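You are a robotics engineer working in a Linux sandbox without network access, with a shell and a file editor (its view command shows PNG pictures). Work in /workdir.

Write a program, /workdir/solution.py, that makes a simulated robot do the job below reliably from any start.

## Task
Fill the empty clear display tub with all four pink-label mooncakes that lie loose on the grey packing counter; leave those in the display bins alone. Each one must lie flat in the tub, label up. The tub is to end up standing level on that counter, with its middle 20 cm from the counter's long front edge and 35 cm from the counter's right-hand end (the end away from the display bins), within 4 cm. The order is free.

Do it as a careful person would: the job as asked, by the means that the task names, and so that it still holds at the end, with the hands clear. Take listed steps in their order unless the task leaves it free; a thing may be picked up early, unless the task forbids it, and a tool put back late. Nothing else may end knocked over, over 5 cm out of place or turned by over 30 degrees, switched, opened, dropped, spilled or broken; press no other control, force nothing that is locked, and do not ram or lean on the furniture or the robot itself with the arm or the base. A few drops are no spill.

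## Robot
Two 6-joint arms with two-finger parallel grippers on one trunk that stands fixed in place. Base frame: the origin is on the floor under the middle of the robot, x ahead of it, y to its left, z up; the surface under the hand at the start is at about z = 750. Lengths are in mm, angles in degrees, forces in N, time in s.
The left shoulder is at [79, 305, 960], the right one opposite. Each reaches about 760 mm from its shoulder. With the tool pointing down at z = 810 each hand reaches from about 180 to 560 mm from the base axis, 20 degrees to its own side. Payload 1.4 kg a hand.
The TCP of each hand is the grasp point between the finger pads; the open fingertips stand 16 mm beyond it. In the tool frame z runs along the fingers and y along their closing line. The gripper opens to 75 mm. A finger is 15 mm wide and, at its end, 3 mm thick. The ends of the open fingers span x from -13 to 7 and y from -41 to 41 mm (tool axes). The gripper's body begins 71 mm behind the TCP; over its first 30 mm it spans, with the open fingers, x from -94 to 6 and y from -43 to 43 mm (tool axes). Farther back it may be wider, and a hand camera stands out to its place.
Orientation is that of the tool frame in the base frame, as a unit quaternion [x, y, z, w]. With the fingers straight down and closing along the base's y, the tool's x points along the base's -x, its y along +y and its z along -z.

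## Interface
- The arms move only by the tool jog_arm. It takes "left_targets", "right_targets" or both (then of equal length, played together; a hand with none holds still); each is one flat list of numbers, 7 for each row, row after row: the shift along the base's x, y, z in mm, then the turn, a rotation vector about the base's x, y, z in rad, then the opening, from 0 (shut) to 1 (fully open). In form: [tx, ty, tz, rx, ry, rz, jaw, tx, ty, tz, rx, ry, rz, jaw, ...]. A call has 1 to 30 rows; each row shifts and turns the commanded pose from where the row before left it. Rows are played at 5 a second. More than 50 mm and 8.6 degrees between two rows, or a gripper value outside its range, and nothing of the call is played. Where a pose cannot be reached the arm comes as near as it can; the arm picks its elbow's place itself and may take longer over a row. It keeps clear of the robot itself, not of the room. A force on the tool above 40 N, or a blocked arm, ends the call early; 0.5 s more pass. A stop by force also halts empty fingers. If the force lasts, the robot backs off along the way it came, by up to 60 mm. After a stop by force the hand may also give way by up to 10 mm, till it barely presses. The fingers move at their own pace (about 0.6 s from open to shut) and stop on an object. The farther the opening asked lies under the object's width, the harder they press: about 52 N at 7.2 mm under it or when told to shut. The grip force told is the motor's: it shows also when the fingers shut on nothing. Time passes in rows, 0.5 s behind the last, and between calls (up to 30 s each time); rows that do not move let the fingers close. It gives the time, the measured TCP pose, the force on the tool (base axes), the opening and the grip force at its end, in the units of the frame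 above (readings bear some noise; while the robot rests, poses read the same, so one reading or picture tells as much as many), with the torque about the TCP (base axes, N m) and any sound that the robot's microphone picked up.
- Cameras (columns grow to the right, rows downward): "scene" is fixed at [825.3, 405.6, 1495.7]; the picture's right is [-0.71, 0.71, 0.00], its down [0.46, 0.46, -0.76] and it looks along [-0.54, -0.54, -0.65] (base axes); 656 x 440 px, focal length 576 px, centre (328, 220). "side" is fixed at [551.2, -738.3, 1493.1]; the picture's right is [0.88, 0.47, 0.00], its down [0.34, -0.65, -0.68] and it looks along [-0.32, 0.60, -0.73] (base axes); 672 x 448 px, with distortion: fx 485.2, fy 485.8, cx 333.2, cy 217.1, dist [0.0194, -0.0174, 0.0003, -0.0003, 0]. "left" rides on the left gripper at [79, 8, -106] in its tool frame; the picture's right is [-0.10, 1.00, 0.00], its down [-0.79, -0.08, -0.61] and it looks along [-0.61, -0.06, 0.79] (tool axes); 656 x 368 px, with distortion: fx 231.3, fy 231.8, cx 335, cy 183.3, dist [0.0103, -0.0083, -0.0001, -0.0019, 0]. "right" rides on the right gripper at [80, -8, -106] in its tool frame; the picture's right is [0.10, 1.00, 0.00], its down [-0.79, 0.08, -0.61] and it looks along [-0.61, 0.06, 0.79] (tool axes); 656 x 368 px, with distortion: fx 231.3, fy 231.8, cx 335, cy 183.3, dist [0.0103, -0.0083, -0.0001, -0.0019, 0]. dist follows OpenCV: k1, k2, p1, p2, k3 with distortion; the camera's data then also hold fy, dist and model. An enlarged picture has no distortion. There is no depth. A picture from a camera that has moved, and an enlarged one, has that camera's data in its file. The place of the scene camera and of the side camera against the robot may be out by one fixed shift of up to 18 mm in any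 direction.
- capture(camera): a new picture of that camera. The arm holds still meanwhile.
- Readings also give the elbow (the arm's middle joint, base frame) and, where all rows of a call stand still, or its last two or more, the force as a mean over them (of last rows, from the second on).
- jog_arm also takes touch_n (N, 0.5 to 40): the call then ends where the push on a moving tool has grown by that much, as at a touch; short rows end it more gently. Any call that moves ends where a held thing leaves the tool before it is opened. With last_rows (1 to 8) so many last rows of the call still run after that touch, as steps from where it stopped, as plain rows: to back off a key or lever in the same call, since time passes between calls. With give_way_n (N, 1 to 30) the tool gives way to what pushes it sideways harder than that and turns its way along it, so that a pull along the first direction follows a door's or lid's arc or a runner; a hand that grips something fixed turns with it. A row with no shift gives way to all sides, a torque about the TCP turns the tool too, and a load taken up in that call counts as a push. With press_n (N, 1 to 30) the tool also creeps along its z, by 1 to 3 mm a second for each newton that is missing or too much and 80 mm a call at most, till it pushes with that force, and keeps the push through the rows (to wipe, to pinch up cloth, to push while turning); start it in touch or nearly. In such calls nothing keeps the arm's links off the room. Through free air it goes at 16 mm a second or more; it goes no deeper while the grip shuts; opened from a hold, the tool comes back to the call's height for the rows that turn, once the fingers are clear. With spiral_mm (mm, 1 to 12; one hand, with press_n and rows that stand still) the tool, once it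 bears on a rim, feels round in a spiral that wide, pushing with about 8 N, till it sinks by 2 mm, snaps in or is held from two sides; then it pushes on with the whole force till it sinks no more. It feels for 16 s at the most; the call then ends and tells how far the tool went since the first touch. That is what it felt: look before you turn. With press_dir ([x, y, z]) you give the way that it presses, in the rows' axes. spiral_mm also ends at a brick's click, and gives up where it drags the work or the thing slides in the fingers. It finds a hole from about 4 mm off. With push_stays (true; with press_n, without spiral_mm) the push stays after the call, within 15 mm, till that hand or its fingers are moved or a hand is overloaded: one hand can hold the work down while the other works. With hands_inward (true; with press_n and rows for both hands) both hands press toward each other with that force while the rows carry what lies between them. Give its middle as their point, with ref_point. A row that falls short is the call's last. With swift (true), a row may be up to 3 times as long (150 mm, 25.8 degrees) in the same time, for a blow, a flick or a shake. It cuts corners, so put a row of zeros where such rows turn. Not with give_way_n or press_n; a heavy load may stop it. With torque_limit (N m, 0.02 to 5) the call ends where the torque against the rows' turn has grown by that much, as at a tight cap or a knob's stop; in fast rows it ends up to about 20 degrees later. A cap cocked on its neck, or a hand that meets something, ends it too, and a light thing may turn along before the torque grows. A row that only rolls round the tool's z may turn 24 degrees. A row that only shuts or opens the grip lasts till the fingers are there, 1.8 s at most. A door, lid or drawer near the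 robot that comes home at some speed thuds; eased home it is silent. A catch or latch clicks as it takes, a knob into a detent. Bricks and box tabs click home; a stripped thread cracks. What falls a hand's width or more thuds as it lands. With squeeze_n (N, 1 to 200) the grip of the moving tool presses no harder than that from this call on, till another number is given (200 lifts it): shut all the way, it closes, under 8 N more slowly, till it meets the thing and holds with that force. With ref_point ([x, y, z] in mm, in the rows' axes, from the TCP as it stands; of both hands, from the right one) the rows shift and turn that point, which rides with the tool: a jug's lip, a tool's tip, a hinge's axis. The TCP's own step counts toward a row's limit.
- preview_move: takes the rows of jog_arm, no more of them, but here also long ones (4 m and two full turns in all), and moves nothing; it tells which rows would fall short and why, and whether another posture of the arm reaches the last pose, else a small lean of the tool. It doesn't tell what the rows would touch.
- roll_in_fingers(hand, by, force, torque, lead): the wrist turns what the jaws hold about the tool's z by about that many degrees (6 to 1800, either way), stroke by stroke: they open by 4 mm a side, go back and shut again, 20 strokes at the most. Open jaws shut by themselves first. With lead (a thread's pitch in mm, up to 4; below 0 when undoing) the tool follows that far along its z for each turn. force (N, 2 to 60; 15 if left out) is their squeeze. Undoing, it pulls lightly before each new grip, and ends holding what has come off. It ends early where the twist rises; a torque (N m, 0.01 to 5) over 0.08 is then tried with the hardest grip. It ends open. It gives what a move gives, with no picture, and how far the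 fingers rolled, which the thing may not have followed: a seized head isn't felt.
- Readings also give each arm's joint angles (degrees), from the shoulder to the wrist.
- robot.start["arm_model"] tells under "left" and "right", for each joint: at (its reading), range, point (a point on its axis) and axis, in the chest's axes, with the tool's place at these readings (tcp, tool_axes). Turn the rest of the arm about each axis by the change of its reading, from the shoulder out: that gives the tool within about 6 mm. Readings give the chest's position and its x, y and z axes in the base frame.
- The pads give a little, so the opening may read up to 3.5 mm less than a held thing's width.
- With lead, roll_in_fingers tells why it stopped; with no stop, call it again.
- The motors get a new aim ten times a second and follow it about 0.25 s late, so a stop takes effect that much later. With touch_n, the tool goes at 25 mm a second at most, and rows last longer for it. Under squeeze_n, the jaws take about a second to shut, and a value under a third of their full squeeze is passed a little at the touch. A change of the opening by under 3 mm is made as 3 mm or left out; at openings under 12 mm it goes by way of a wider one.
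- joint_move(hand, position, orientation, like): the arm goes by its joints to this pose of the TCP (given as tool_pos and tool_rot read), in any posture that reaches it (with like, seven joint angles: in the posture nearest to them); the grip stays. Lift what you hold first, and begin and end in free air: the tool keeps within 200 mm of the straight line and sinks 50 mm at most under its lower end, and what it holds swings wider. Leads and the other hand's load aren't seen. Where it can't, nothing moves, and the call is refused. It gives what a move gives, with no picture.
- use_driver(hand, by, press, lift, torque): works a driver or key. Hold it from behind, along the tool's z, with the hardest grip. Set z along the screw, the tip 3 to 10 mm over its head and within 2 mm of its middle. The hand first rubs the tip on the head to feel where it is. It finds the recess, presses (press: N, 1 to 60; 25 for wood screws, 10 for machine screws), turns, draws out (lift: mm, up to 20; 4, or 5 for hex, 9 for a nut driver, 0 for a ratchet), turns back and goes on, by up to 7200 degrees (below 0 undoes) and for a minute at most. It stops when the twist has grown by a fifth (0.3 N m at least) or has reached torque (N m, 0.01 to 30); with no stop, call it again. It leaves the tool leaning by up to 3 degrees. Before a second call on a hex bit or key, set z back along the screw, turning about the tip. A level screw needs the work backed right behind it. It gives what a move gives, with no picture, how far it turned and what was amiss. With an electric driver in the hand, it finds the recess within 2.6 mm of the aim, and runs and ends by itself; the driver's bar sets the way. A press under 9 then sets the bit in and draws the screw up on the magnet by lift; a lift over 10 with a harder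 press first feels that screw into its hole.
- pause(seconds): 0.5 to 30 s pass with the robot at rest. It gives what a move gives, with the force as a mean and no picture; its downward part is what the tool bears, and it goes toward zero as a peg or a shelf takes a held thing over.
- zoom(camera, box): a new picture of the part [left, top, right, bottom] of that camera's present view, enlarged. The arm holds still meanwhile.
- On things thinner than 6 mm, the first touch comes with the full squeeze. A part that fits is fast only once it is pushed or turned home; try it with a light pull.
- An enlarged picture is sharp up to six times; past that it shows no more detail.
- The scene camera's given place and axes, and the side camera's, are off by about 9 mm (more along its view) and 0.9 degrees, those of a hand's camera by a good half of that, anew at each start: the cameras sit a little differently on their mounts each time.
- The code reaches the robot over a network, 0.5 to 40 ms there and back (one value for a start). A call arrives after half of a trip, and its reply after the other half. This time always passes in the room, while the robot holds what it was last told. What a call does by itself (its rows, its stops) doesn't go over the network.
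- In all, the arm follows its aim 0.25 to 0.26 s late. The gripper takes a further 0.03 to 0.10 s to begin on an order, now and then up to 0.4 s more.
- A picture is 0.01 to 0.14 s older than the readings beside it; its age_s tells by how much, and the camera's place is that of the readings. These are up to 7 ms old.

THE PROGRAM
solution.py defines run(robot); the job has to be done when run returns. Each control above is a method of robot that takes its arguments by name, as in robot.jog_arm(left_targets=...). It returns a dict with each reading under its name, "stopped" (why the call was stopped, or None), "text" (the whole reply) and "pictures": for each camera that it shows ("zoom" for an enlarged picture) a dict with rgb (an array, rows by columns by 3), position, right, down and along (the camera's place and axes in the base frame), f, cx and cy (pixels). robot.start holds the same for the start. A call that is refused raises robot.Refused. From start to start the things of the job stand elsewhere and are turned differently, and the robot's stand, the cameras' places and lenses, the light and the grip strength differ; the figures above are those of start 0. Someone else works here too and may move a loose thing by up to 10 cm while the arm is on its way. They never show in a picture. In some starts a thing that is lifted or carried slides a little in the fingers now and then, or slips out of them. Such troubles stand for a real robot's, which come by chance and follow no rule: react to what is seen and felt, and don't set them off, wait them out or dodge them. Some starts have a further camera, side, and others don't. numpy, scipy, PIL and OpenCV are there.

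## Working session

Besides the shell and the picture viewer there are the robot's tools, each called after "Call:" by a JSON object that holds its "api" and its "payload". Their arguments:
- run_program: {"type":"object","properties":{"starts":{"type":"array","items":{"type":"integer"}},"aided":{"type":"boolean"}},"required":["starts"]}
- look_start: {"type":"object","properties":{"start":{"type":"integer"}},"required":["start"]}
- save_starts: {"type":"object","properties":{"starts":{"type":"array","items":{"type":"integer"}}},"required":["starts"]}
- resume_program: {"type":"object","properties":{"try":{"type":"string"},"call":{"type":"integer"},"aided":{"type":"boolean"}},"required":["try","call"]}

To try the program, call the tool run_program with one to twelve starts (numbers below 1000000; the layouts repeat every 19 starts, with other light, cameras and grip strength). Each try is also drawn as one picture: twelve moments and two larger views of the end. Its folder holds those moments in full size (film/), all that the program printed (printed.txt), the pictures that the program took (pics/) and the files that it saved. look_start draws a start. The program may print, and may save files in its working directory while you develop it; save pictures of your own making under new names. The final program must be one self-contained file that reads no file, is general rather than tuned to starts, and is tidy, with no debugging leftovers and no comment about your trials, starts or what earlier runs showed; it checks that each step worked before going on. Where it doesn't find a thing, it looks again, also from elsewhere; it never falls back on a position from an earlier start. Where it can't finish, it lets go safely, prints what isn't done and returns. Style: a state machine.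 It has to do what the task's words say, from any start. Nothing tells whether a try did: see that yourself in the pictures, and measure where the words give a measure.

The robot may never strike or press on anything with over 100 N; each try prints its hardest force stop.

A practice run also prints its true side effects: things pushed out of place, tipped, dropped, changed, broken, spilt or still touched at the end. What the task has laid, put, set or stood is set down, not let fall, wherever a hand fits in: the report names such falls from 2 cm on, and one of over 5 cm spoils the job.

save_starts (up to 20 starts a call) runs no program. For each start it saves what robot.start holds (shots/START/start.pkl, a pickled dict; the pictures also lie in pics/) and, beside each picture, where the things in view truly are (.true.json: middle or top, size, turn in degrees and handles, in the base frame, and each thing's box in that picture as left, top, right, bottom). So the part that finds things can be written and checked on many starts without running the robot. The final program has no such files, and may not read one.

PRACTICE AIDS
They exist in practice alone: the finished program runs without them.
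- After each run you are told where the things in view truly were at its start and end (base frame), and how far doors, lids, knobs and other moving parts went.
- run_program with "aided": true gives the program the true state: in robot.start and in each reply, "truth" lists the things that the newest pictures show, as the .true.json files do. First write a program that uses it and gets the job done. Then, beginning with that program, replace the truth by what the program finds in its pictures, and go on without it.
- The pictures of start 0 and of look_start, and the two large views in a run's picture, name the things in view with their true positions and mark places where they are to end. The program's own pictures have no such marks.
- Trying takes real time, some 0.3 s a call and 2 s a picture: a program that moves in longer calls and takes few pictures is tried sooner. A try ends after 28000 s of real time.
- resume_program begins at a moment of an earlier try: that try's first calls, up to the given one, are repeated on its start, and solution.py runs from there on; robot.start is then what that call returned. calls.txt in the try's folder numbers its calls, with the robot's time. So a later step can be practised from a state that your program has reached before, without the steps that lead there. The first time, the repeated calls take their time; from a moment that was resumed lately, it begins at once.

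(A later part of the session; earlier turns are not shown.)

View /workdir/tmp/a.png

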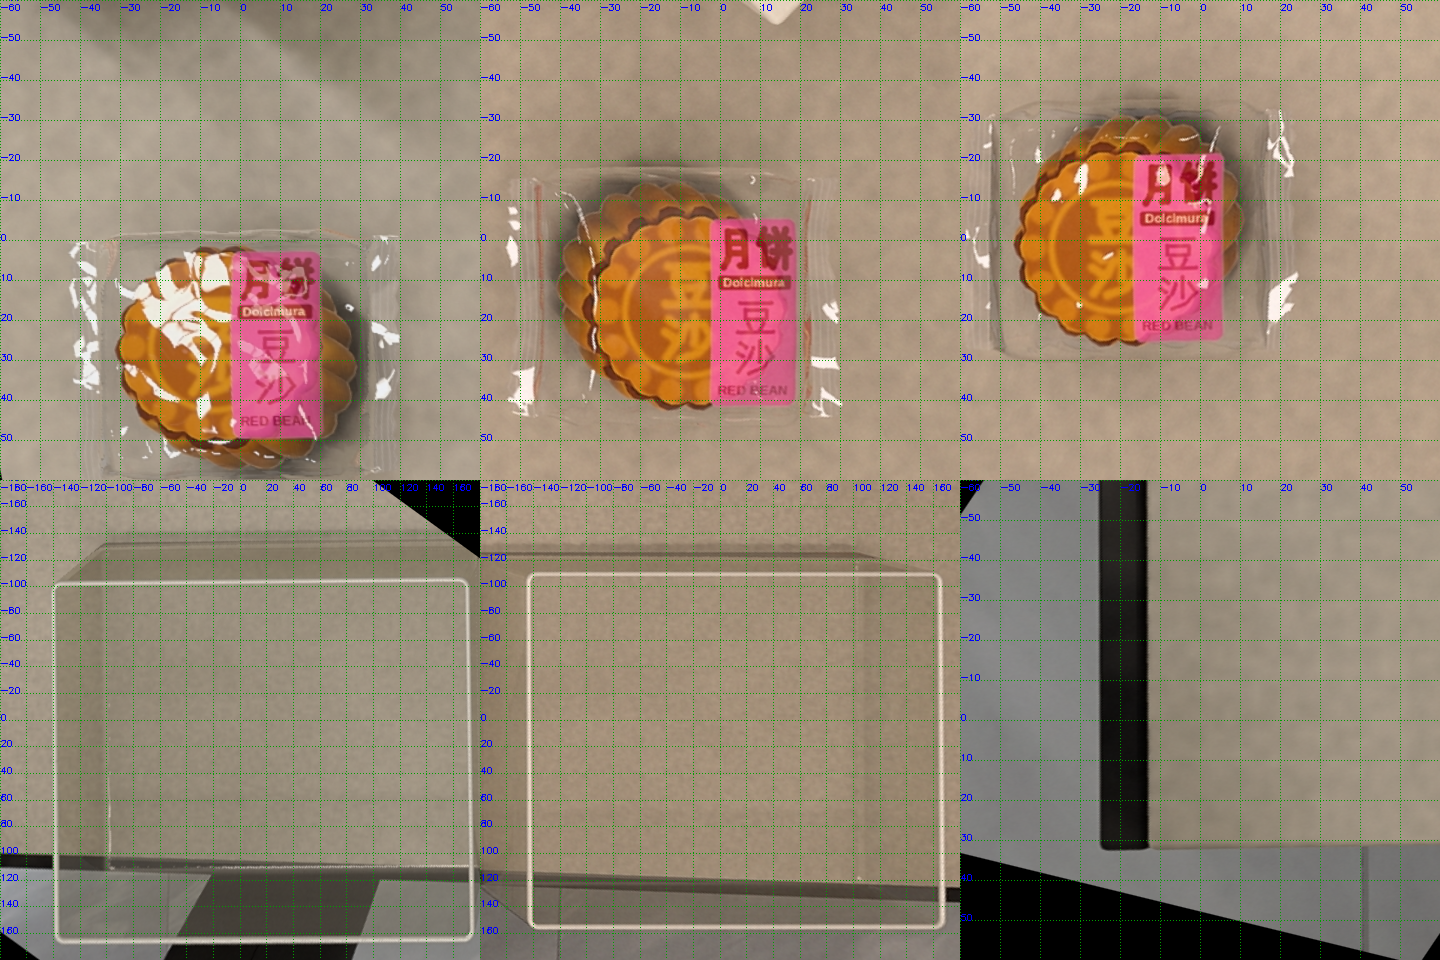

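```bash
cd /workdir; cat > dev/p0_head.py <<'E'
"""Fill the clear display tub with the four loose mooncakes and stand it at its place.

The program is a state machine (class Job).  It maps the counter from all
cameras, steers each grip and each release by the hand's own camera, and
finally slides the tub to its place, measured from the counter's corner.
Lengths are in mm, angles in degrees, forces in N.
"""
import copy
from dataclasses import dataclass, field

import cv2
import numpy as np
from scipy.optimize import least_squares
from scipy.spatial import cKDTree
from scipy.spatial.transform import Rotation

# The job
CAKE_COUNT = 4
GOAL_FROM_FRONT = 200.0
GOAL_FROM_END = 350.0

# The things
TOP = 750.0                             # height of the counter
STRIP = 12.0                            # width of its black front strip
RIM_HALF = np.array([154.0, 131.5])     # half length and half width of the tub's rim
RIM_Z = TOP + 73.5
TUB_FLOOR = TOP + 4.0
CAKE_RADIUS = 25.0
CAKE_HEIGHT = 25.0
WRAP_HALF = np.array([42.0, 30.5])      # half length and half width of the wrapper
LABEL_HALF = np.array([11.0, 23.0])
LABEL_SHIFT = 15.0                      # from the cake's middle, along the wrapper

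HANDS = ("left", "right")
UP = np.array([0.0, 0.0, 1.0])


# ---------------------------------------------------------------- geometry

def wrap(angle, period=360.0):
    """The equivalent angle nearest to zero."""
    return (angle + period / 2) % period - period / 2


def heading(vector):
    return float(np.degrees(np.arctan2(vector[1], vector[0])))


def turn2(angle):
    c, s = np.cos(np.radians(angle)), np.sin(np.radians(angle))
    return np.array([[c, -s], [s, c]])


def turn3(degrees):
    return Rotation.from_rotvec(np.radians(degrees)).as_matrix()


def at_height(xy, z):
    xy = np.asarray(xy, float)
    return np.concatenate([xy[..., :2], np.zeros_like(xy[..., :1]) + z], -1)


def distance(a, b):
    """Distance in the plan view."""
    return float(np.hypot(a[0] - b[0], a[1] - b[1]))


@dataclass
class Frame:
    """A place and a turn in the plan view."""
    xy: np.ndarray
    yaw: float

    def world(self, local):
        return np.asarray(local, float) @ turn2(self.yaw).T + self.xy

    def local(self, world):
        return (np.asarray(world, float)[..., :2] - self.xy) @ turn2(self.yaw)


def box_distance(frame, half, points):
    """Signed plan distance of points from a rectangle's outline, negative inside."""
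    over = np.abs(frame.local(points)) - half
    return np.linalg.norm(np.maximum(over, 0), axis=-1) + np.minimum(over.max(-1), 0)


E
cat > dev/p1_vision.py <<'E'
# ---------------------------------------------------------------- pictures

class View:
    """A picture with its camera.  A hand's camera errs by a turn about the TCP (pivot)."""

    def __init__(self, picture, pivot=None):
        self.rgb = picture["rgb"]
        self.size = np.array(self.rgb.shape[1::-1])
        self.place = np.array(picture["position"], float)
        axes = np.array([picture["right"], picture["down"], picture["along"]], float)
        self.axes = Rotation.from_matrix(axes).as_matrix()
        self.focal = np.array([picture["f"], picture.get("fy", picture["f"])])
        self.centre = np.array([picture["cx"], picture["cy"]]) - 0.5
        self.dist = np.array(picture.get("dist", np.zeros(5)), float)
        self.on_hand = pivot is not None
        self.pivot = np.array(pivot, float) if self.on_hand else self.place.copy()
        self.tilt_doubt, self.height_doubt = (3.5, 5.0) if self.on_hand else (0.7, 10.0)
        self._classify_colours()

    def _classify_colours(self):
        image = self.rgb.astype(np.float32)
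        hsv = cv2.cvtColor(image, cv2.COLOR_RGB2HSV)
        pale = (hsv[..., 1] < 0.35) & (hsv[..., 2] >= np.median(hsv[..., 2]))
        self.balanced = image / np.median(image[pale], axis=0)
        hue, sat, self.value = cv2.split(cv2.cvtColor(self.balanced, cv2.COLOR_RGB2HSV))
        hue = wrap(hue)
        self.pink = (hue > -58) & (hue < -13) & (sat > 0.28) & (self.value > 0.45)
        self.crust = (hue > 14) & (hue < 40) & (sat > 0.38) & (self.value > 0.3)
        self.warm = (hue > -58) & (hue < 40) & (sat > 0.36) & (self.value > 0.2) | self.pink
        self.dark = (self.value < 0.5) & (sat < 0.36) | (self.value < 0.2)

    def corrected(self, turn=(0, 0, 0), shift=(0, 0, 0)):
        """The same picture with the camera turned about its pivot and shifted."""
        view = copy.copy(self)
        rotation = turn3(turn)
        view.place = self.pivot + rotation @ (self.place - self.pivot) + shift
        view.pivot = self.pivot + shift
        view.axes = self.axes @ rotation.T
        return view

    def project(self, points):
        v = (np.asarray(points, float) - self.place) @ self.axes.T
        x, y = (v[..., i] / np.maximum(v[..., 2], 1.0) for i in (0, 1))
        k1, k2, p1, p2, _ = self.dist
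        r2 = np.minimum(x * x + y * y, 4.0)
        gain = 1 + k1 * r2 + k2 * r2 * r2
        xy = np.clip(x * y, -2.0, 2.0)
        bent = np.stack([x * gain + 2 * p1 * xy + p2 * (r2 + 2 * np.minimum(x * x, 4.0)),
                         y * gain + 2 * p2 * xy + p1 * (r2 + 2 * np.minimum(y * y, 4.0))], -1)
        return bent * self.focal + self.centre

    def sights(self, pixels):
        """Lines of sight in the camera's axes, scaled to depth 1."""
        flat = (np.asarray(pixels, float).reshape(-1, 1, 2) - self.centre) / self.focal
        flat = cv2.undistortPoints(flat, np.eye(3), self.dist).reshape(-1, 2)
        return at_height(flat, 1.0)

    def meet(self, sights, z):
        """Where lines of sight meet the level z; very far off for those that do not."""
        rays = sights @ self.axes
        return self.place[:2] + rays[:, :2] * ((self.place[2] - z) / np.maximum(-rays[:, 2:], 1e-3))

    def shows(self, pixels, margin=2):
        return np.all((pixels >= margin) & (pixels <= self.size - 1 - margin), axis=-1)

    def sample(self, image, pixels):
        index = np.clip(np.rint(pixels), 0, self.size - 1).astype(int)
        return image[index[..., 1], index[..., 0]]


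def remap(image, pixels):
    pixels = np.asarray(pixels, np.float32)
    return cv2.remap(image, pixels[..., 0], pixels[..., 1], cv2.INTER_LINEAR,
                     borderMode=cv2.BORDER_REPLICATE)


def grow(mask, radius):
    kernel = cv2.getStructuringElement(cv2.MORPH_ELLIPSE, (2 * radius + 1,) * 2)
    return cv2.dilate(mask.astype(np.uint8), kernel) > 0


def blobs(mask, least):
    """The pixels (column, row) of each connected patch of at least that many."""
    count, labels, stats, _ = cv2.connectedComponentsWithStats(mask.astype(np.uint8))
    return [np.argwhere(labels == i)[:, ::-1] for i in range(1, count) if stats[i, 4] >= least]


# ---------------------------------------------------------------- finding the tub

def bright_lines(view):
    """Pixels on the crests of thin pale lines, with the lines' direction and contrast."""
    grey = view.balanced.min(2)
    grid = np.dstack(np.meshgrid(*map(np.arange, view.size))).astype(np.float32)
    found = []
    for sigma in (1.0, 2.0, 4.0) if view.on_hand else (1.0,):
        smooth = cv2.GaussianBlur(grey, (0, 0), sigma)
        wide = cv2.GaussianBlur(grey, (0, 0), 1.4 * sigma)
        xx, xy, yy = (cv2.Sobel(wide, cv2.CV_32F, 2 - i, i) for i in range(3))
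        angle = 0.5 * np.arctan2(2 * xy, xx - yy)
        along = np.dstack([np.cos(angle), np.sin(angle)])
        across = np.dstack([-along[..., 1], along[..., 0]])
        before, after = remap(smooth, grid - across), remap(smooth, grid + across)
        flank = np.maximum(*(remap(smooth, grid + k * sigma * across) for k in (-3, 3)))
        contrast = (smooth - flank) / np.maximum(smooth, 0.5)
        crest = (smooth > before) & (smooth >= after) & (contrast > 0.025) & (smooth > 0.55)
        crest &= ~grow(view.warm, 1)
        offset = 0.5 * (after - before)[crest] / (2 * smooth - before - after)[crest]
        found.append((grid[crest] + offset[:, None] * across[crest], along[crest], contrast[crest]))
    return [np.concatenate(part) for part in zip(*found)]


def rim_samples():
    """Points along the rim's straight parts, their directions and their side's number."""
    points, tangents, sides = [], [], []
    for side, (axis, sign) in enumerate([(0, 1), (0, -1), (1, 1), (1, -1)]):
        for s in np.arange(-RIM_HALF[axis] + 10, RIM_HALF[axis] - 9, 6.0):
            points.append(np.roll([s, sign * RIM_HALF[1 - axis]], axis))
            tangents.append(np.roll([1.0, 0.0], axis))
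            sides.append(side)
    return np.array(points), np.array(tangents), np.array(sides)


RIM_POINTS, RIM_TANGENTS, RIM_SIDES = rim_samples()


def rim_guesses(view, lines, centre, span, yaws):
    """The best few (x, y, yaw, camera tilt x, camera tilt y, camera height) of a coarse search."""
    pixels, along, contrast = lines
    starts, ends = view.sights(pixels), view.sights(pixels + along)
    weight = np.minimum(contrast / 0.08, 1.0).astype(np.float32)
    order = np.argsort(weight)
    starts, ends, weight = starts[order], ends[order], weight[order]
    cell = 5.0
    half = int((span + 220) / cell)
    steps = np.rint(RIM_HALF / cell).astype(int)
    tilts = np.arange(-6.0, 6.1, 2.0) if view.on_hand else [0.0]
    guesses = []
    for tilt in [(a, b) for a in tilts for b in tilts]:
        tilted = view.corrected((*tilt, 0))
        points = tilted.meet(starts, RIM_Z)
        delta = tilted.meet(ends, RIM_Z) - points
        direction = np.degrees(np.arctan2(delta[:, 1], delta[:, 0]))
        for yaw in yaws:
            frame = Frame(centre, yaw)
            index = np.rint(frame.local(points) / cell).astype(int) + half
            inside = np.all((index >= 0) & (index <= 2 * half), axis=1)
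            score = 0
            for axis in (0, 1):
                use = inside & (np.abs(wrap(direction - yaw - 90 * axis, 180)) < 14)
                votes = np.zeros((2 * half + 1,) * 2, np.float32)
                votes[index[use, axis], index[use, 1 - axis]] = weight[use]
                votes = cv2.dilate(votes, np.ones((2, 3), np.uint8))
                votes = cv2.boxFilter(votes, -1, (1, 2 * int(steps[axis]) + 1), normalize=False)
                votes = np.roll(votes, steps[1 - axis], 1) + np.roll(votes, -steps[1 - axis], 1)
                score = score + (votes.T if axis else votes)
            edge = int(steps[0])
            score = score[edge:-edge, edge:-edge]
            best = np.array(np.unravel_index(np.argmax(score), score.shape))
            xy = frame.world((best + edge - half) * cell)
            guesses.append((score.max() - 0.1 * np.dot(tilt, tilt), np.r_[xy, yaw, tilt, 0.0]))
    guesses.sort(key=lambda guess: -guess[0])
    chosen = []
    for _, guess in guesses:
        if all(distance(guess, other) > 20 or abs(wrap(guess[2] - other[2], 180)) > 8
               for other in chosen):
            chosen.append(guess)
            if len(chosen) == 5:
                break
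    return chosen


def fit_rim(view, lines, tree, state):
    """Pull a guess onto the lines; gives its score, the length seen of each side and the state."""
    pixels, along, contrast = lines
    doubt = np.array([view.tilt_doubt, view.tilt_doubt, view.height_doubt])
    hidden = grow(view.dark | view.warm, 3) if view.on_hand else grow(view.warm, 2)

    def drawn(x, offset=0.0):
        points = Frame(x[:2], x[2]).world(RIM_POINTS + offset * RIM_TANGENTS)
        return view.corrected((x[3], x[4], 0), (0, 0, x[5])).project(at_height(points, RIM_Z))

    for gate in (12.0, 7.0, 4.0, 2.5, 1.5):
        model = drawn(state)
        tangent = drawn(state, 1.0) - model
        scale = np.linalg.norm(tangent, axis=1) + 1e-9
        tangent /= scale[:, None]
        normal = tangent[:, ::-1] * [1, -1]
        reach = gate * np.clip(scale, 0.7, 2.0)
        _, near = tree.query(model, 16)
        gap = pixels[near] - model[:, None]
        off = np.abs(np.einsum("nkc,nc->nk", gap, normal))
        fits = ((np.abs(np.einsum("nkc,nc->nk", along[near], tangent)) > 0.95)
                & (off < reach[:, None]) & (np.linalg.norm(gap, axis=2) < reach[:, None] + 1.5))
        merit = fits * np.minimum(contrast[near] / 0.08, 1.0) * (1 - 0.5 * off / reach[:, None])
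        matched = (merit.max(1) > 0) & view.shows(model)
        if matched.sum() < 15:
            return -np.inf, np.zeros(4), state
        target = pixels[near[np.arange(len(near)), merit.argmax(1)]][matched]
        weight = 0.7 * merit.max(1)[matched] / np.clip(scale[matched], 1.0, 2.0)

        def misfit(x):
            error = np.sum((drawn(x)[matched] - target) * normal[matched], axis=1) * weight
            return np.r_[np.sign(error) * np.sqrt(2 * np.hypot(1, error) - 2), x[3:] / doubt]

        state = least_squares(misfit, state, x_scale=[3, 3, 1, 1, 1, 3], max_nfev=12).x
    missing = view.shows(model, 6) & ~matched & ~view.sample(hidden, model)
    score = merit.max(1)[matched].sum() - 0.5 * missing.sum() - 0.5 * np.sum((state[3:] / doubt) ** 2)
    return score, 6.0 * np.bincount(RIM_SIDES[matched], minlength=4), state


@dataclass
class TubSight:
    tub: Frame
    view: View          # with the camera's tilt and height corrected by the rim
    tilt: np.ndarray    # that correction
    sides: np.ndarray   # the length seen of each side
    score: float


def find_tub(view, expected=None):
    """Find the tub by its pale rim: near the expected frame if one is given, else anywhere."""
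    lines = bright_lines(view)
    if len(lines[0]) < 50:
        return None
    if expected is None:
        guesses = rim_guesses(view, lines, np.array([450.0, -50.0]), 520, np.arange(0, 180, 3.0))
    else:
        guesses = rim_guesses(view, lines, expected.xy, 110, expected.yaw + np.arange(-12, 13, 3.0))
    tree = cKDTree(lines[0])
    score, sides, state = max((fit_rim(view, lines, tree, guess) for guess in guesses),
                              key=lambda fit: fit[0])
    if score < 25 or min(sides[:2].max(), sides[2:].max()) < 50:
        return None
    corrected = view.corrected((state[3], state[4], 0), (0, 0, state[5]))
    return TubSight(Frame(state[:2], state[2]), corrected, state[3:5], sides, score)


# ---------------------------------------------------------------- finding the cakes

@dataclass
class Cake(Frame):
    """A mooncake; yaw points from its middle to its label."""
    base: float = TOP       # height of its underside
    label: float = 1.0      # share of the label that shows
    misfit: float = 0.0     # mm between its outline and that of a cake lying flat
    doubt: float = 0.0      # mm that a pixel covers there


COMPASS = np.array([turn2(a)[:, 0] for a in np.arange(0, 360, 15.0)])
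SQUARE = np.array([[1, 1], [1, -1], [-1, -1], [-1, 1]])


def cake_outline(cake, with_label=True):
    """Points whose hull is the coloured part of a cake."""
    ring = cake.xy + CAKE_RADIUS * COMPASS
    parts = [at_height(ring, cake.base + 2), at_height(ring, cake.base + CAKE_HEIGHT - 4)]
    if with_label:
        corners = cake.world(SQUARE * (LABEL_HALF - 0.7) + [LABEL_SHIFT, 0])
        parts.append(at_height(corners, cake.base + CAKE_HEIGHT - 1))
    return np.concatenate(parts)


def plan_shape(view, pixels, z):
    """Middle, area, long direction and slenderness of a patch's hull laid onto a level."""
    hull = cv2.convexHull(np.asarray(pixels, np.int32))[:, 0]
    hull = (hull[:, None] + 0.4 * SQUARE).reshape(-1, 2)
    plan = view.meet(view.sights(hull), z)
    origin = plan.mean(0)
    m = cv2.moments(cv2.convexHull((plan - origin).astype(np.float32)))
    area = max(m["m00"], 1e-6)
    spread = np.array([m["mu20"] - m["mu02"], 2 * m["mu11"]])
    return (origin + np.array([m["m10"], m["m01"]]) / area, area, heading(spread) / 2,
            np.linalg.norm(spread) / max(m["mu20"] + m["mu02"], 1e-6))


def fit_cake(view, pixels, base, hidden):
    """Fit a lying cake to the outline of a patch; None if the patch is something else."""
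    cake = Cake(plan_shape(view, pixels, base + 14)[0], 0.0, base)
    scale = view.focal[0] / max((at_height(cake.xy, base + 14) - view.place) @ view.axes[2], 40.0)
    reach = pixels @ COMPASS.T
    extent = reach.max(0) + 0.5
    tips = pixels[reach.argmax(0)]
    open_edge = view.shows(tips) & ~view.sample(hidden, tips)
    label = pixels[view.sample(view.pink, pixels)]
    if open_edge.sum() < 10 or scale < 0.25:
        return None
    labelled = len(label) >= 8
    cake.label = 0.0
    for _ in range(2):
        if labelled:
            middle, area, direction, slender = plan_shape(view, label, cake.base + CAKE_HEIGHT - 1)
            cake.label = area / (4 * LABEL_HALF.prod())
            cake.yaw = heading(middle - cake.xy)
            if slender > 0.4 and 0.6 < cake.label < 1.5:
                cake.yaw += wrap(direction + 90 - cake.yaw, 180)

        def misfit(x):
            outline = view.project(cake_outline(Cake(x[:2], cake.yaw, x[2]), labelled))
            error = ((outline @ COMPASS.T).max(0) - extent)[open_edge]
            return np.r_[error / (0.6 + 0.6 * scale), (x[2] - base) / 6.0]

        fit = least_squares(misfit, np.r_[cake.xy, cake.base], loss="soft_l1")
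        cake.xy, cake.base = fit.x[:2], fit.x[2]
    cake.misfit = float(np.sqrt(np.mean(fit.fun[:-1] ** 2)))
    ray = at_height(cake.xy, base + 14) - view.place
    cake.doubt = float(np.linalg.norm(ray) / max(abs(ray[2]), 1.0) / scale)
    return cake


def find_cakes(view, base=TOP):
    """All that looks like a mooncake lying at about that height."""
    mask = grow(view.pink | view.crust, 2) & view.warm
    mask = cv2.morphologyEx(mask.astype(np.uint8), cv2.MORPH_OPEN, np.ones((2, 2), np.uint8))
    fingers = cv2.morphologyEx((view.dark & (view.value < 0.42)).astype(np.uint8),
                               cv2.MORPH_OPEN, np.ones((5, 5), np.uint8))
    hidden = grow(fingers, 3)
    cakes = []
    for patch in blobs(grow(mask, 2), 80):
        patch = patch[view.sample(mask, patch) > 0]
        crust = view.sample(view.crust, patch).mean()
        pink = view.sample(view.pink, patch).mean()
        if crust < 0.15 or crust + pink < 0.7:
            continue
        cake = fit_cake(view, patch, base, hidden)
        if cake is not None:
            cakes.append(cake)
    return cakes


E
cat > dev/t_vis.py <<'E'
import sys,pickle,json,time
import numpy as np
src=''.join(open(f'dev/{f}.py').read() for f in('p0_head','p1_vision')); exec(src)
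np.set_printoptions(precision=1,suppress=True,linewidth=200)
for s in map(int,sys.argv[1:]):
    d=pickle.load(open(f'shots/{s}/start.pkl','rb'))
    th=[t for c in d['pictures'] for t in json.load(open(f'shots/{s}/pics/000_{c}.true.json'))['things']]
    T=[Frame(np.array(t['centre'][:2]),t['yaw']) for t in th if t['name']=='clear display tub' and 'centre' in t][0]
    K={tuple(t['centre']):t['yaw'] for t in th if t['name']=='mooncake'}
    exp=None
    for c in ('scene','side','right','left'):
        if c not in d['pictures']: continue
        v=View(d['pictures'][c],d[c+'_tool_pos'] if c in HANDS else None)
        t0=time.time(); r=find_tub(v,exp if c in HANDS else None); t1=time.time()-t0
        if r is None: print(s,c,'NONE'); continue
        if c=='scene': exp=r.tub
        dy=wrap(r.tub.yaw-T.yaw,180)
        o=f'{s} {c:5s} d{r.tub.xy-T.xy} yaw {dy:.1f} tilt{r.tilt} dz {r.view.pivot[2]-v.pivot[2]:.1f} sides{r.sides.astype(int)} sc {r.score:.0f} {t1:.1f}s |'
        F=Frame(r.tub.xy,T.yaw+dy)
        for k in find_cakes(r.view):
            p=T.world(F.local(k.xy)); q=min(K,key=lambda q:distance(p,q))
            o+=f' {distance(p,q):.0f}/{wrap(k.yaw-dy-K[q]):.0f}/z{k.base-750:.0f}/l{k.label:.1f}/m{k.misfit:.1f}'
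        print(o)
E
python3 dev/t_vis.py $(seq 0 18)
```

```text
0 scene d[ 5. -5.] yaw 0.0 tilt[ 0.4 -0.5] dz -5.4 sides[294 294 246 246] sc 175 0.2s | 3/-5/z-2/l0.9/m0.6 6/-1/z2/l1.0/m0.4 5/-3/z-1/l1.0/m0.5 6/-1/z0/l0.9/m0.5
0 side  d[11.4 -3.9] yaw -0.3 tilt[-0.1 -0.3] dz -17.8 sides[222 294 246 204] sc 137 0.2s | 258/26/z598/l0.0/m4.9 6/0/z-7/l1.0/m0.6 11/-0/z-12/l0.7/m0.8 43/15/z-57/l0.9/m2.1 6/0/z6/l1.1/m0.5
0 right d[0.9 5.5] yaw 2.3 tilt[-1.1 -1.6] dz 2.1 sides[252 252 162 246] sc 141 0.5s | 1/-1/z-2/l0.9/m0.6 9/-2/z-4/l0.9/m0.7 10/-3/z-6/l0.9/m0.5 23/0/z-11/l1.0/m0.4
0 left  d[ 34.9 -37.7] yaw 1.7 tilt[-0.6 -4. ] dz 0.0 sides[138   0 246   0] sc 60 0.4s | 24/4/z6/l0.9/m0.5 447/11/z263/l0.0/m9.5 21/1/z7/l0.9/m0.6 13/7/z-3/l1.1/m0.6
1 scene d[-28.9 -21. ] yaw 0.0 tilt[0.  0.1] dz 4.6 sides[288 294 204 246] sc 154 0.3s | 6/-6/z-2/l0.9/m0.7 6/-1/z-5/l0.8/m0.6 5/2/z0/l0.9/m0.3 6/-1/z-1/l0.8/m0.5
1 side  d[-6.  -2.2] yaw 0.6 tilt[-0.5  0.3] dz -2.4 sides[294 264  60 234] sc 104 0.3s | 283/6/z677/l0.0/m9.6 7/-4/z-7/l0.7/m0.8 5/2/z-4/l0.6/m0.5 8/-1/z-7/l0.7/m0.7 5/1/z4/l1.1/m0.5
1 right d[9.7 7.6] yaw -0.3 tilt[-2.8 -2.1] dz 5.5 sides[294 198 246 156] sc 137 0.5s | 6/1/z-2/l0.9/m0.6 17/-7/z-4/l1.1/m0.7 22/-5/z-7/l0.8/m0.5 148/81/z-64/l1.5/m2.9
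1 left  d[21.7 21. ] yaw 6.4 tilt[-0.2 -1.8] dz -6.3 sides[288 288 246  24] sc 126 0.5s | 7/-2/z-3/l1.0/m0.4 9/45/z-2/l0.4/m1.1 22/1/z-20/l0.9/m0.7 22/-4/z-15/l1.0/m0.4
2 scene d[-15.3 -15.3] yaw 0.8 tilt[ 0.3 -0.4] dz -9.1 sides[264 294 246 246] sc 166 0.2s | 4/-3/z-7/l1.0/m0.7 3/4/z-4/l1.0/m0.6 5/-0/z-2/l1.1/m1.0 3/-0/z-3/l0.8/m0.6
2 side  d[-19.9  -8.5] yaw 0.1 tilt[ 0.  -0.1] dz -1.5 sides[252 294 246 192] sc 153 0.3s | 2/0/z-2/l0.8/m0.6 7/-3/z2/l1.0/m0.4 5/-1/z-1/l0.8/m0.4 6/-0/z-1/l0.8/m0.5
2 right d[ 0.3 -0. ] yaw 2.0 tilt[-1.4 -0.9] dz -7.0 sides[294 204 246 168] sc 144 0.5s | 5/4/z-4/l1.0/m0.7 6/1/z-1/l1.2/m1.0 14/-0/z-8/l0.9/m0.6
2 left  d[24.9 -7.6] yaw 4.1 tilt[-0.3 -0.6] dz -0.0 sides[  0 294 222   0] sc 75 0.5s | 13/-3/z-3/l0.9/m0.6 303/100/z267/l0.0/m8.8 16/1/z-10/l0.9/m0.6
3 scene d[ -4.5 -11.2] yaw 0.6 tilt[0.2 0.2] dz 1.7 sides[294 294 246 246] sc 178 0.2s | 4/-0/z-1/l0.7/m0.6 6/-2/z-0/l1.0/m0.5 5/3/z-1/l0.9/m0.6 5/0/z-0/l0.9/m0.4
3 side  d[-9.8 -1.4] yaw 0.6 tilt[-0.3 -0.2] dz -5.2 sides[294 294 246 246] sc 173 0.3s | 380/75/z563/l0.0/m8.4 28/-4/z-16/l0.8/m0.8 54/-2/z-31/l0.9/m2.1 7/-4/z-6/l0.8/m0.5 4/-2/z2/l1.0/m0.5
3 right d[ 4.3 -9.6] yaw -3.7 tilt[-1.4  1.3] dz -3.2 sides[294 234  72  30] sc 98 0.5s | 3/-1/z-1/l0.9/m0.8 12/1/z-6/l1.0/m0.7 16/-4/z-10/l1.1/m0.6
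3 left  d[ 9.6 -1.1] yaw 2.7 tilt[ 2.1 -2.2] dz 1.0 sides[294  60 246 246] sc 133 0.5s | 6/-33/z-4/l0.4/m1.7 3/-0/z4/l1.0/m0.5 462/-152/z6/l0.0/m15.5 10/2/z-3/l1.0/m0.5
4 scene d[9.8 0.9] yaw 0.6 tilt[-0.1 -0.6] dz -7.0 sides[294 294 246 246] sc 176 0.3s | 3/-5/z-2/l1.0/m0.6 7/-1/z2/l0.9/m0.5 5/-1/z-3/l0.9/m0.6 5/2/z2/l0.9/m0.5
4 side  d[-1.7 11.2] yaw 0.4 tilt[-0.2 -0.3] dz -5.4 sides[294 294 246 246] sc 173 0.2s | 681/-132/z3/l0.0/m35.0 9/-5/z-8/l0.9/m0.7 7/2/z-7/l0.6/m0.7 6/-2/z-9/l0.8/m0.7 3/-0/z2/l1.1/m0.5
4 right d[1.  1.3] yaw 2.5 tilt[-0.8  1.7] dz 8.8 sides[ 90  96 246 120] sc 79 0.5s | 23/1/z-19/l1.2/m0.8 2/1/z0/l1.0/m0.6 22/-1/z-20/l0.9/m0.5 24/0/z-21/l0.9/m0.7
4 left  d[-2.5 22.3] yaw -3.5 tilt[-0.2 -5.2] dz 1.5 sides[294 150 240  60] sc 105 0.6s | 12/3/z2/l1.0/m0.5 71/1/z-53/l0.8/m1.8 8/0/z2/l1.0/m0.6 520/-129/z11/l0.0/m31.2 8/-3/z-1/l1.0/m0.4
5 scene d[-23.  -11.3] yaw -0.6 tilt[-0.6  0.6] dz 12.0 sides[294 294 246 246] sc 176 0.2s | 0/-1/z-3/l0.8/m0.6 3/-0/z-2/l1.0/m0.5 5/1/z1/l1.0/m0.3 5/4/z1/l0.9/m0.4
5 side  d[ -9.2 -13.2] yaw 0.3 tilt[-0.3  0.1] dz -9.9 sides[294 294 186 222] sc 149 0.2s | 400/-109/z615/l0.0/m14.4 12/-1/z-14/l0.7/m0.8 5/-2/z-5/l0.9/m0.6 10/0/z-12/l0.8/m0.7 2/0/z-6/l0.8/m0.7
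5 right d[-0.4 -7.2] yaw -1.3 tilt[ 1.  -1.4] dz -1.1 sides[276 294 138   0] sc 100 0.5s | 2/1/z7/l1.0/m0.5 29/65/z-21/l0.1/m2.7 23/0/z-14/l0.9/m1.0 31/-1/z-17/l0.8/m0.7 616/-169/z-101/l0.0/m4.0
5 left  d[ 2.3 -8.1] yaw 2.2 tilt[3.9 1.3] dz -3.7 sides[252 234  36 246] sc 120 0.5s | 3/0/z8/l0.9/m0.4 109/3/z-68/l1.2/m2.8
6 scene d[-19.4  13.8] yaw -0.3 tilt[-0.2 -0.1] dz -10.7 sides[294 294 246 204] sc 164 0.2s | 6/2/z-5/l0.8/m0.5 4/-2/z-1/l1.1/m0.5 3/-3/z-3/l1.1/m0.4 4/1/z-0/l1.0/m0.5
6 side  d[ 0.1 -2.9] yaw 0.2 tilt[-0.2  0.1] dz -1.8 sides[294 294 246 246] sc 176 0.2s | 3/-4/z-5/l0.8/m0.5 4/0/z-3/l0.9/m0.7 5/-2/z-2/l0.9/m0.6 6/-2/z-0/l0.9/m0.6
6 right d[-2.8  3.2] yaw -0.3 tilt[-1.8 -0.2] dz 2.4 sides[186 174 246 216] sc 127 0.5s | 2/-1/z-1/l0.9/m0.5 11/-1/z-8/l1.1/m1.6 15/4/z-8/l1.0/m0.8
6 left  d[17.8  2.4] yaw 4.6 tilt[0.7 1.7] dz 1.4 sides[228 246 246  60] sc 125 0.5s | 3/1/z2/l1.0/m0.5 7/1/z-10/l1.0/m0.6 11/0/z-3/l0.9/m0.5 4/66/z2/l0.5/m0.3
7 scene d[-16.5   1.4] yaw 0.7 tilt[0.5 0.2] dz -0.1 sides[294 294 246 246] sc 175 0.3s | 827/142/z3/l0.0/m30.0 19/1/z-20/l1.1/m1.6 6/-5/z-6/l1.0/m0.4 6/-6/z-5/l0.9/m0.7 3/-3/z2/l1.1/m0.4
7 side  d[-8.8  1.5] yaw 0.4 tilt[-0.1  0.3] dz 3.6 sides[294 294 246 246] sc 176 0.2s | 3/0/z-3/l0.7/m0.4 5/-2/z-9/l1.1/m0.7 5/0/z-4/l0.8/m0.5 5/-0/z-4/l0.8/m0.5
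7 right d[ 1.  -8.9] yaw -1.0 tilt[-0.4 -1. ] dz -6.7 sides[102 210 222 246] sc 120 0.5s | 9/-3/z-4/l0.9/m0.5 6/-35/z-6/l0.6/m1.8 26/6/z-12/l1.1/m0.6
7 left  d[10.6  2.8] yaw 2.4 tilt[ 1.6 -1.6] dz -1.9 sides[240 270  48 246] sc 130 0.5s | 4/-0/z-2/l1.0/m0.5 9/4/z-5/l1.0/m0.5 91/0/z-51/l1.1/m1.4
8 scene d[8.2 0.1] yaw -0.2 tilt[-0.1 -0.1] dz -1.9 sides[294 294 246 246] sc 177 0.2s | 2/-2/z-3/l0.9/m0.5 5/-4/z-1/l0.9/m0.5 5/-1/z-1/l0.8/m0.5 6/2/z0/l0.9/m0.5
8 side  d[1.1 8. ] yaw -0.1 tilt[-0.2  0.4] dz 1.0 sides[294 294 246 246] sc 162 0.2s | 6/-2/z-6/l0.9/m0.7 4/-2/z-1/l1.0/m0.4 3/-0/z-3/l0.9/m0.6 5/-1/z-6/l0.9/m0.6
8 right d[-5.2  5.8] yaw 0.6 tilt[-2.6  0.3] dz -4.8 sides[186 294 162 246] sc 138 0.5s | 3/1/z-2/l1.1/m0.6 31/0/z-21/l0.9/m1.1 20/5/z-11/l1.0/m0.4
8 left  d[-21.7 -21.1] yaw -2.8 tilt[ 0.9 -2.9] dz -1.8 sides[294 114 246  12] sc 94 0.5s | 2/-4/z-3/l0.9/m0.5 26/-3/z-21/l0.8/m0.6 320/-66/z296/l0.0/m15.2
9 scene d[-19.9   6.7] yaw -0.8 tilt[ 0.2 -0.1] dz -2.7 sides[246 282 246 228] sc 158 0.2s | 4/-1/z-3/l0.6/m0.5 5/-2/z-3/l0.9/m0.7 6/1/z-2/l0.9/m0.6 8/1/z2/l1.0/m0.4
9 side  d[-10.7   4.7] yaw -0.5 tilt[-0.2 -0.1] dz -5.7 sides[138 294 246 246] sc 138 0.2s | 8/2/z-9/l0.8/m0.7 6/1/z-5/l0.8/m0.7 4/2/z-1/l1.0/m0.5 6/-1/z-1/l0.9/m0.6
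9 right d[-2.   1.3] yaw 2.5 tilt[ 1.1 -1.8] dz -2.2 sides[  0 222 246 168] sc 104 0.6s | 5/0/z-1/l0.9/m1.0 4/0/z-0/l0.9/m0.7 12/-2/z-7/l1.0/m0.7
9 left  d[10.4 12.9] yaw 2.0 tilt[-0.7 -4.5] dz 2.5 sides[294 156 246 246] sc 152 0.6s | 3/0/z3/l1.0/m0.6 18/74/z-3/l0.0/m1.3 6/-0/z-3/l1.0/m0.4 38/2/z-19/l0.8/m0.6
10 scene d[ 1.5 17.3] yaw -0.7 tilt[-0.2  0. ] dz -0.6 sides[294 294 246 246] sc 171 0.2s | 6/2/z-6/l1.0/m0.6 4/2/z-6/l0.8/m0.7 4/1/z1/l1.0/m0.4 4/3/z-0/l1.0/m0.6
10 side  d[ 5.9 -7.3] yaw -0.5 tilt[-0.2 -0.4] dz 3.2 sides[288 138 138 246] sc 108 0.2s | 4/-12/z-2/l0.7/m0.8 3/-1/z-4/l0.5/m0.8 5/-7/z-3/l0.8/m0.6 384/62/z5/l0.0/m35.4 4/4/z-5/l0.7/m0.7
10 right d[-4.2 16. ] yaw 0.7 tilt[-2.4  3.4] dz -1.4 sides[294 156 246 246] sc 153 0.5s | 2/-2/z4/l1.0/m0.6 19/5/z-10/l1.1/m0.7 52/2/z-32/l1.1/m2.3
10 left  d[6.2 1.3] yaw 2.3 tilt[ 1.3 -0.8] dz -1.4 sides[  0 234 222 174] sc 103 0.6s | 4/1/z3/l1.0/m0.7 5/-1/z-2/l0.9/m0.7 13/-2/z-6/l0.9/m0.5
11 scene d[ 1.4 -3.4] yaw 0.5 tilt[0.1 0. ] dz -1.4 sides[294 294 246 246] sc 178 0.2s | 37/-18/z-21/l0.7/m2.7 4/-3/z0/l1.0/m0.6 5/2/z2/l1.1/m0.6 6/-2/z2/l1.0/m0.4
11 side  d[-6.8 17.3] yaw -0.2 tilt[-0.4  0.2] dz 3.8 sides[294 294 240 246] sc 167 0.2s | 60/-5/z-34/l0.7/m0.6 11/2/z-10/l1.0/m0.6 6/0/z-11/l0.8/m0.5
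11 right d[-1.3 -4.5] yaw -1.9 tilt[-3.   0.3] dz -7.0 sides[294 174 180 246] sc 135 0.4s | 1/4/z2/l1.0/m0.8 42/0/z-27/l1.0/m1.1 49/-1/z-33/l0.9/m2.4
11 left  d[  8.7 -10.8] yaw 1.0 tilt[1.5 2.2] dz 5.0 sides[294 192 246 180] sc 144 0.6s | 9/-0/z-10/l1.0/m0.6 25/61/z-33/l0.1/m1.4 7/2/z-1/l1.1/m0.6 49/-2/z-31/l0.9/m1.5
12 scene d[-19.7  -3.6] yaw 0.7 tilt[0.3 0.3] dz -0.7 sides[294 294 246 246] sc 173 0.2s | 408/-1/z555/l0.0/m7.2 11/2/z-9/l0.8/m0.6 12/1/z-12/l0.8/m0.7 43/-2/z-36/l0.9/m1.3 2/3/z-3/l1.1/m0.5
12 side  d[-12.5 -19.4] yaw -0.4 tilt[-0.1  0.2] dz -0.3 sides[ 48 294 246 168] sc 88 0.2s | 4/-1/z-8/l0.8/m0.7 3/-1/z-1/l1.1/m0.5 3/1/z-3/l1.0/m0.4
12 right d[-8.3  2.2] yaw 3.2 tilt[-0.4  1. ] dz -8.5 sides[294 186 246 246] sc 154 0.5s | 23/-3/z-17/l0.9/m1.0 3/9/z-1/l0.8/m0.5 38/0/z-28/l0.7/m1.9 21/-3/z-12/l0.9/m0.5
12 left  d[2.5 0.5] yaw 3.9 tilt[3.3 0.5] dz -6.6 sides[264  60 222 228] sc 122 0.5s | 8/0/z-2/l1.0/m0.5 8/-2/z-3/l0.9/m0.7 184/-1/z-107/l0.9/m2.0 25/47/z-7/l0.1/m1.6
13 scene d[-8.7  7.5] yaw 0.0 tilt[-0.7 -0.2] dz -7.6 sides[294 138 246 210] sc 123 0.2s | 786/-173/z10/l0.0/m62.2 3/3/z-3/l0.8/m0.5 4/-2/z-5/l0.9/m0.7 9/2/z-8/l1.0/m0.5 2/1/z-3/l0.8/m0.5
13 side  d[-1.2 13.5] yaw -0.1 tilt[-0.4  0.3] dz -2.8 sides[282 294 180 246] sc 135 0.2s | 9/1/z-8/l0.9/m0.6 106/-2/z-54/l0.7/m2.1 12/4/z-10/l0.6/m0.6 4/-1/z-2/l0.8/m0.5 616/-166/z-247/l0.0/m2.0
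13 right d[10.7  5.8] yaw 2.7 tilt[ 0.2 -1.1] dz 4.4 sides[294 198 246 198] sc 148 0.5s | 4/3/z-3/l1.0/m0.9 9/-2/z-5/l1.0/m0.7 25/-3/z-14/l0.9/m0.7 22/-5/z-9/l0.9/m0.5
13 left  d[7.1 1.1] yaw 0.6 tilt[ 0.9 -3.6] dz -4.0 sides[294 132 246 246] sc 142 0.5s | 2/-0/z2/l0.9/m0.4 4/55/z-1/l0.2/m1.7
14 scene d[ 2.2 -9.6] yaw 0.1 tilt[1.1 0.1] dz -11.5 sides[294 294 246 246] sc 175 0.2s | 4/-12/z-4/l0.7/m0.8 8/-1/z-6/l0.9/m0.7 6/1/z-6/l0.8/m0.7 8/-3/z2/l1.0/m0.5
14 side  d[15.1  2.9] yaw -0.7 tilt[ 0.1 -0.1] dz -2.0 sides[294 282 210 246] sc 151 0.2s | 602/161/z757/l0.0/m11.8 207/99/z-118/l0.0/m1.7 7/4/z-6/l0.8/m0.6 8/2/z1/l0.8/m0.4 337/8/z-512/l0.0/m4.6
14 right d[-9.9  7.2] yaw 2.6 tilt[-1.1 -2. ] dz -7.2 sides[294 150 246 246] sc 135 0.5s | 18/-8/z-11/l0.8/m0.5 24/4/z-15/l1.2/m1.3 47/1/z-29/l1.1/m2.2 178/4/z-96/l0.0/m3.6
14 left  d[ 8.3 -5.7] yaw 2.0 tilt[1.8 1.2] dz 2.4 sides[294 126 246 168] sc 127 0.5s | 2/2/z-2/l0.9/m0.4 7/12/z-4/l0.8/m0.8 11/5/z-2/l0.0/m0.7
15 scene d[  0.5 -16.8] yaw 0.6 tilt[-0.1  0.3] dz 2.8 sides[246 294 246 246] sc 165 0.3s | 1/-1/z-4/l0.8/m0.5 5/-2/z-2/l0.9/m0.6 8/-1/z0/l0.9/m0.5 7/-1/z1/l0.9/m0.4
15 side  d[-2.  -9.9] yaw 0.5 tilt[-0.2  0.2] dz -7.9 sides[198 294 246 246] sc 153 0.2s | 6/-3/z-1/l1.0/m0.5 4/1/z-3/l0.8/m0.6 7/-1/z1/l0.9/m0.4 1/-1/z-2/l0.9/m0.5
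15 right d[-2.9  3.9] yaw -0.2 tilt[-1.6  0.2] dz -0.5 sides[198 204 186 216] sc 130 0.5s | 1/4/z-2/l1.0/m0.7 13/4/z-4/l1.1/m0.9 5/0/z-1/l0.9/m0.7 22/-7/z-9/l1.1/m0.6
15 left  d[-21.6 -13.9] yaw -2.8 tilt[2.5 1.3] dz -6.7 sides[240 120 168 180] sc 107 0.5s | 10/3/z6/l1.0/m0.5 45/6/z-19/l0.8/m2.1 8/-2/z2/l1.1/m0.4 27/-3/z-6/l1.1/m0.5
16 scene d[-10.9   0.3] yaw 0.4 tilt[0.1 0.3] dz 9.6 sides[294 294 246 246] sc 176 0.3s | 3/-1/z-2/l0.9/m0.6 6/-2/z1/l0.9/m0.4 2/0/z4/l0.9/m0.5 6/-2/z2/l1.0/m0.4
16 side  d[-5.7  3.9] yaw 0.5 tilt[0.5 0.1] dz -4.9 sides[294 294 246 246] sc 177 0.2s | 3/0/z-3/l0.9/m0.7 4/2/z-2/l1.0/m0.4 6/-0/z-3/l0.9/m0.6 5/-0/z-1/l0.9/m0.7
16 right d[-8.1  7.7] yaw 2.5 tilt[-2.5  0.6] dz 0.5 sides[294 150 240 246] sc 143 0.5s | 3/1/z4/l0.9/m0.7 19/2/z-13/l1.0/m0.8 19/-0/z-8/l1.2/m0.7
16 left  d[-35.3 -17.3] yaw -4.5 tilt[-0.8  2.8] dz -0.4 sides[114 294 246  60] sc 117 0.5s | 3/-1/z-1/l1.0/m0.3 8/131/z-1/l0.0/m0.5 347/131/z296/l0.0/m11.8
17 scene d[-6.3 16.2] yaw -0.9 tilt[-0.7  0.9] dz 2.5 sides[258 174 246 246] sc 131 0.2s | 740/-130/z3/l0.0/m31.8 56/2/z-33/l0.8/m0.8 4/-2/z-4/l0.8/m0.5 6/-4/z-8/l0.9/m0.6 2/2/z-5/l0.9/m0.5
17 side  d[11.7 -2.1] yaw 0.8 tilt[-0.2 -0. ] dz -1.1 sides[162 294 246 246] sc 144 0.2s | 4/1/z-1/l0.8/m0.4 7/-2/z1/l1.0/m0.5 6/0/z-1/l0.9/m0.6 8/-1/z6/l1.0/m0.4
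17 right d[-7.4  4.5] yaw 3.7 tilt[2.1 0.5] dz 5.7 sides[  0 228 234 222] sc 106 0.5s | 5/-135/z2/l0.0/m0.8 6/3/z-7/l1.0/m0.7 14/-5/z-6/l1.1/m0.5 60/-1/z-31/l0.9/m0.7
17 left  d[ 1.7 -4. ] yaw -2.2 tilt[ 0.4 -0.1] dz 5.7 sides[294 174 246 246] sc 156 0.7s | 3/-1/z-0/l1.0/m0.9 7/-2/z-5/l1.0/m0.5 24/3/z-12/l0.9/m0.7
18 scene d[-4.  4.] yaw 0.3 tilt[0.1 0. ] dz 0.9 sides[252 294 246 246] sc 167 0.2s | 760/94/z3/l0.0/m28.6 15/6/z-14/l1.2/m0.8 21/-5/z-17/l1.1/m0.6 11/-3/z-12/l0.8/m0.7 2/3/z-2/l0.9/m0.6
18 side  d[-13.3   1.9] yaw -0.1 tilt[ 0.1 -0. ] dz 1.6 sides[ 24 294 246 246] sc 109 0.2s | 60/1/z-40/l0.8/m1.8 4/-4/z-0/l1.0/m0.5 3/1/z-3/l0.9/m0.5 4/2/z-1/l1.0/m0.7
18 right d[-1.7  8.4] yaw -1.4 tilt[-3.5  2.2] dz 1.9 sides[ 84 186 246 162] sc 106 0.5s | 1/4/z0/l1.0/m0.7 6/3/z-3/l1.0/m0.6 20/4/z-11/l1.2/m0.8 20/-1/z-9/l1.0/m0.5
18 left  d[15.8 -6. ] yaw 3.0 tilt[2.4 1.2] dz 5.0 sides[246 186 246 192] sc 140 0.6s | 1/0/z6/l0.9/m0.3 3/2/z0/l1.0/m0.4 25/-49/z-4/l0.2/m2.7
```

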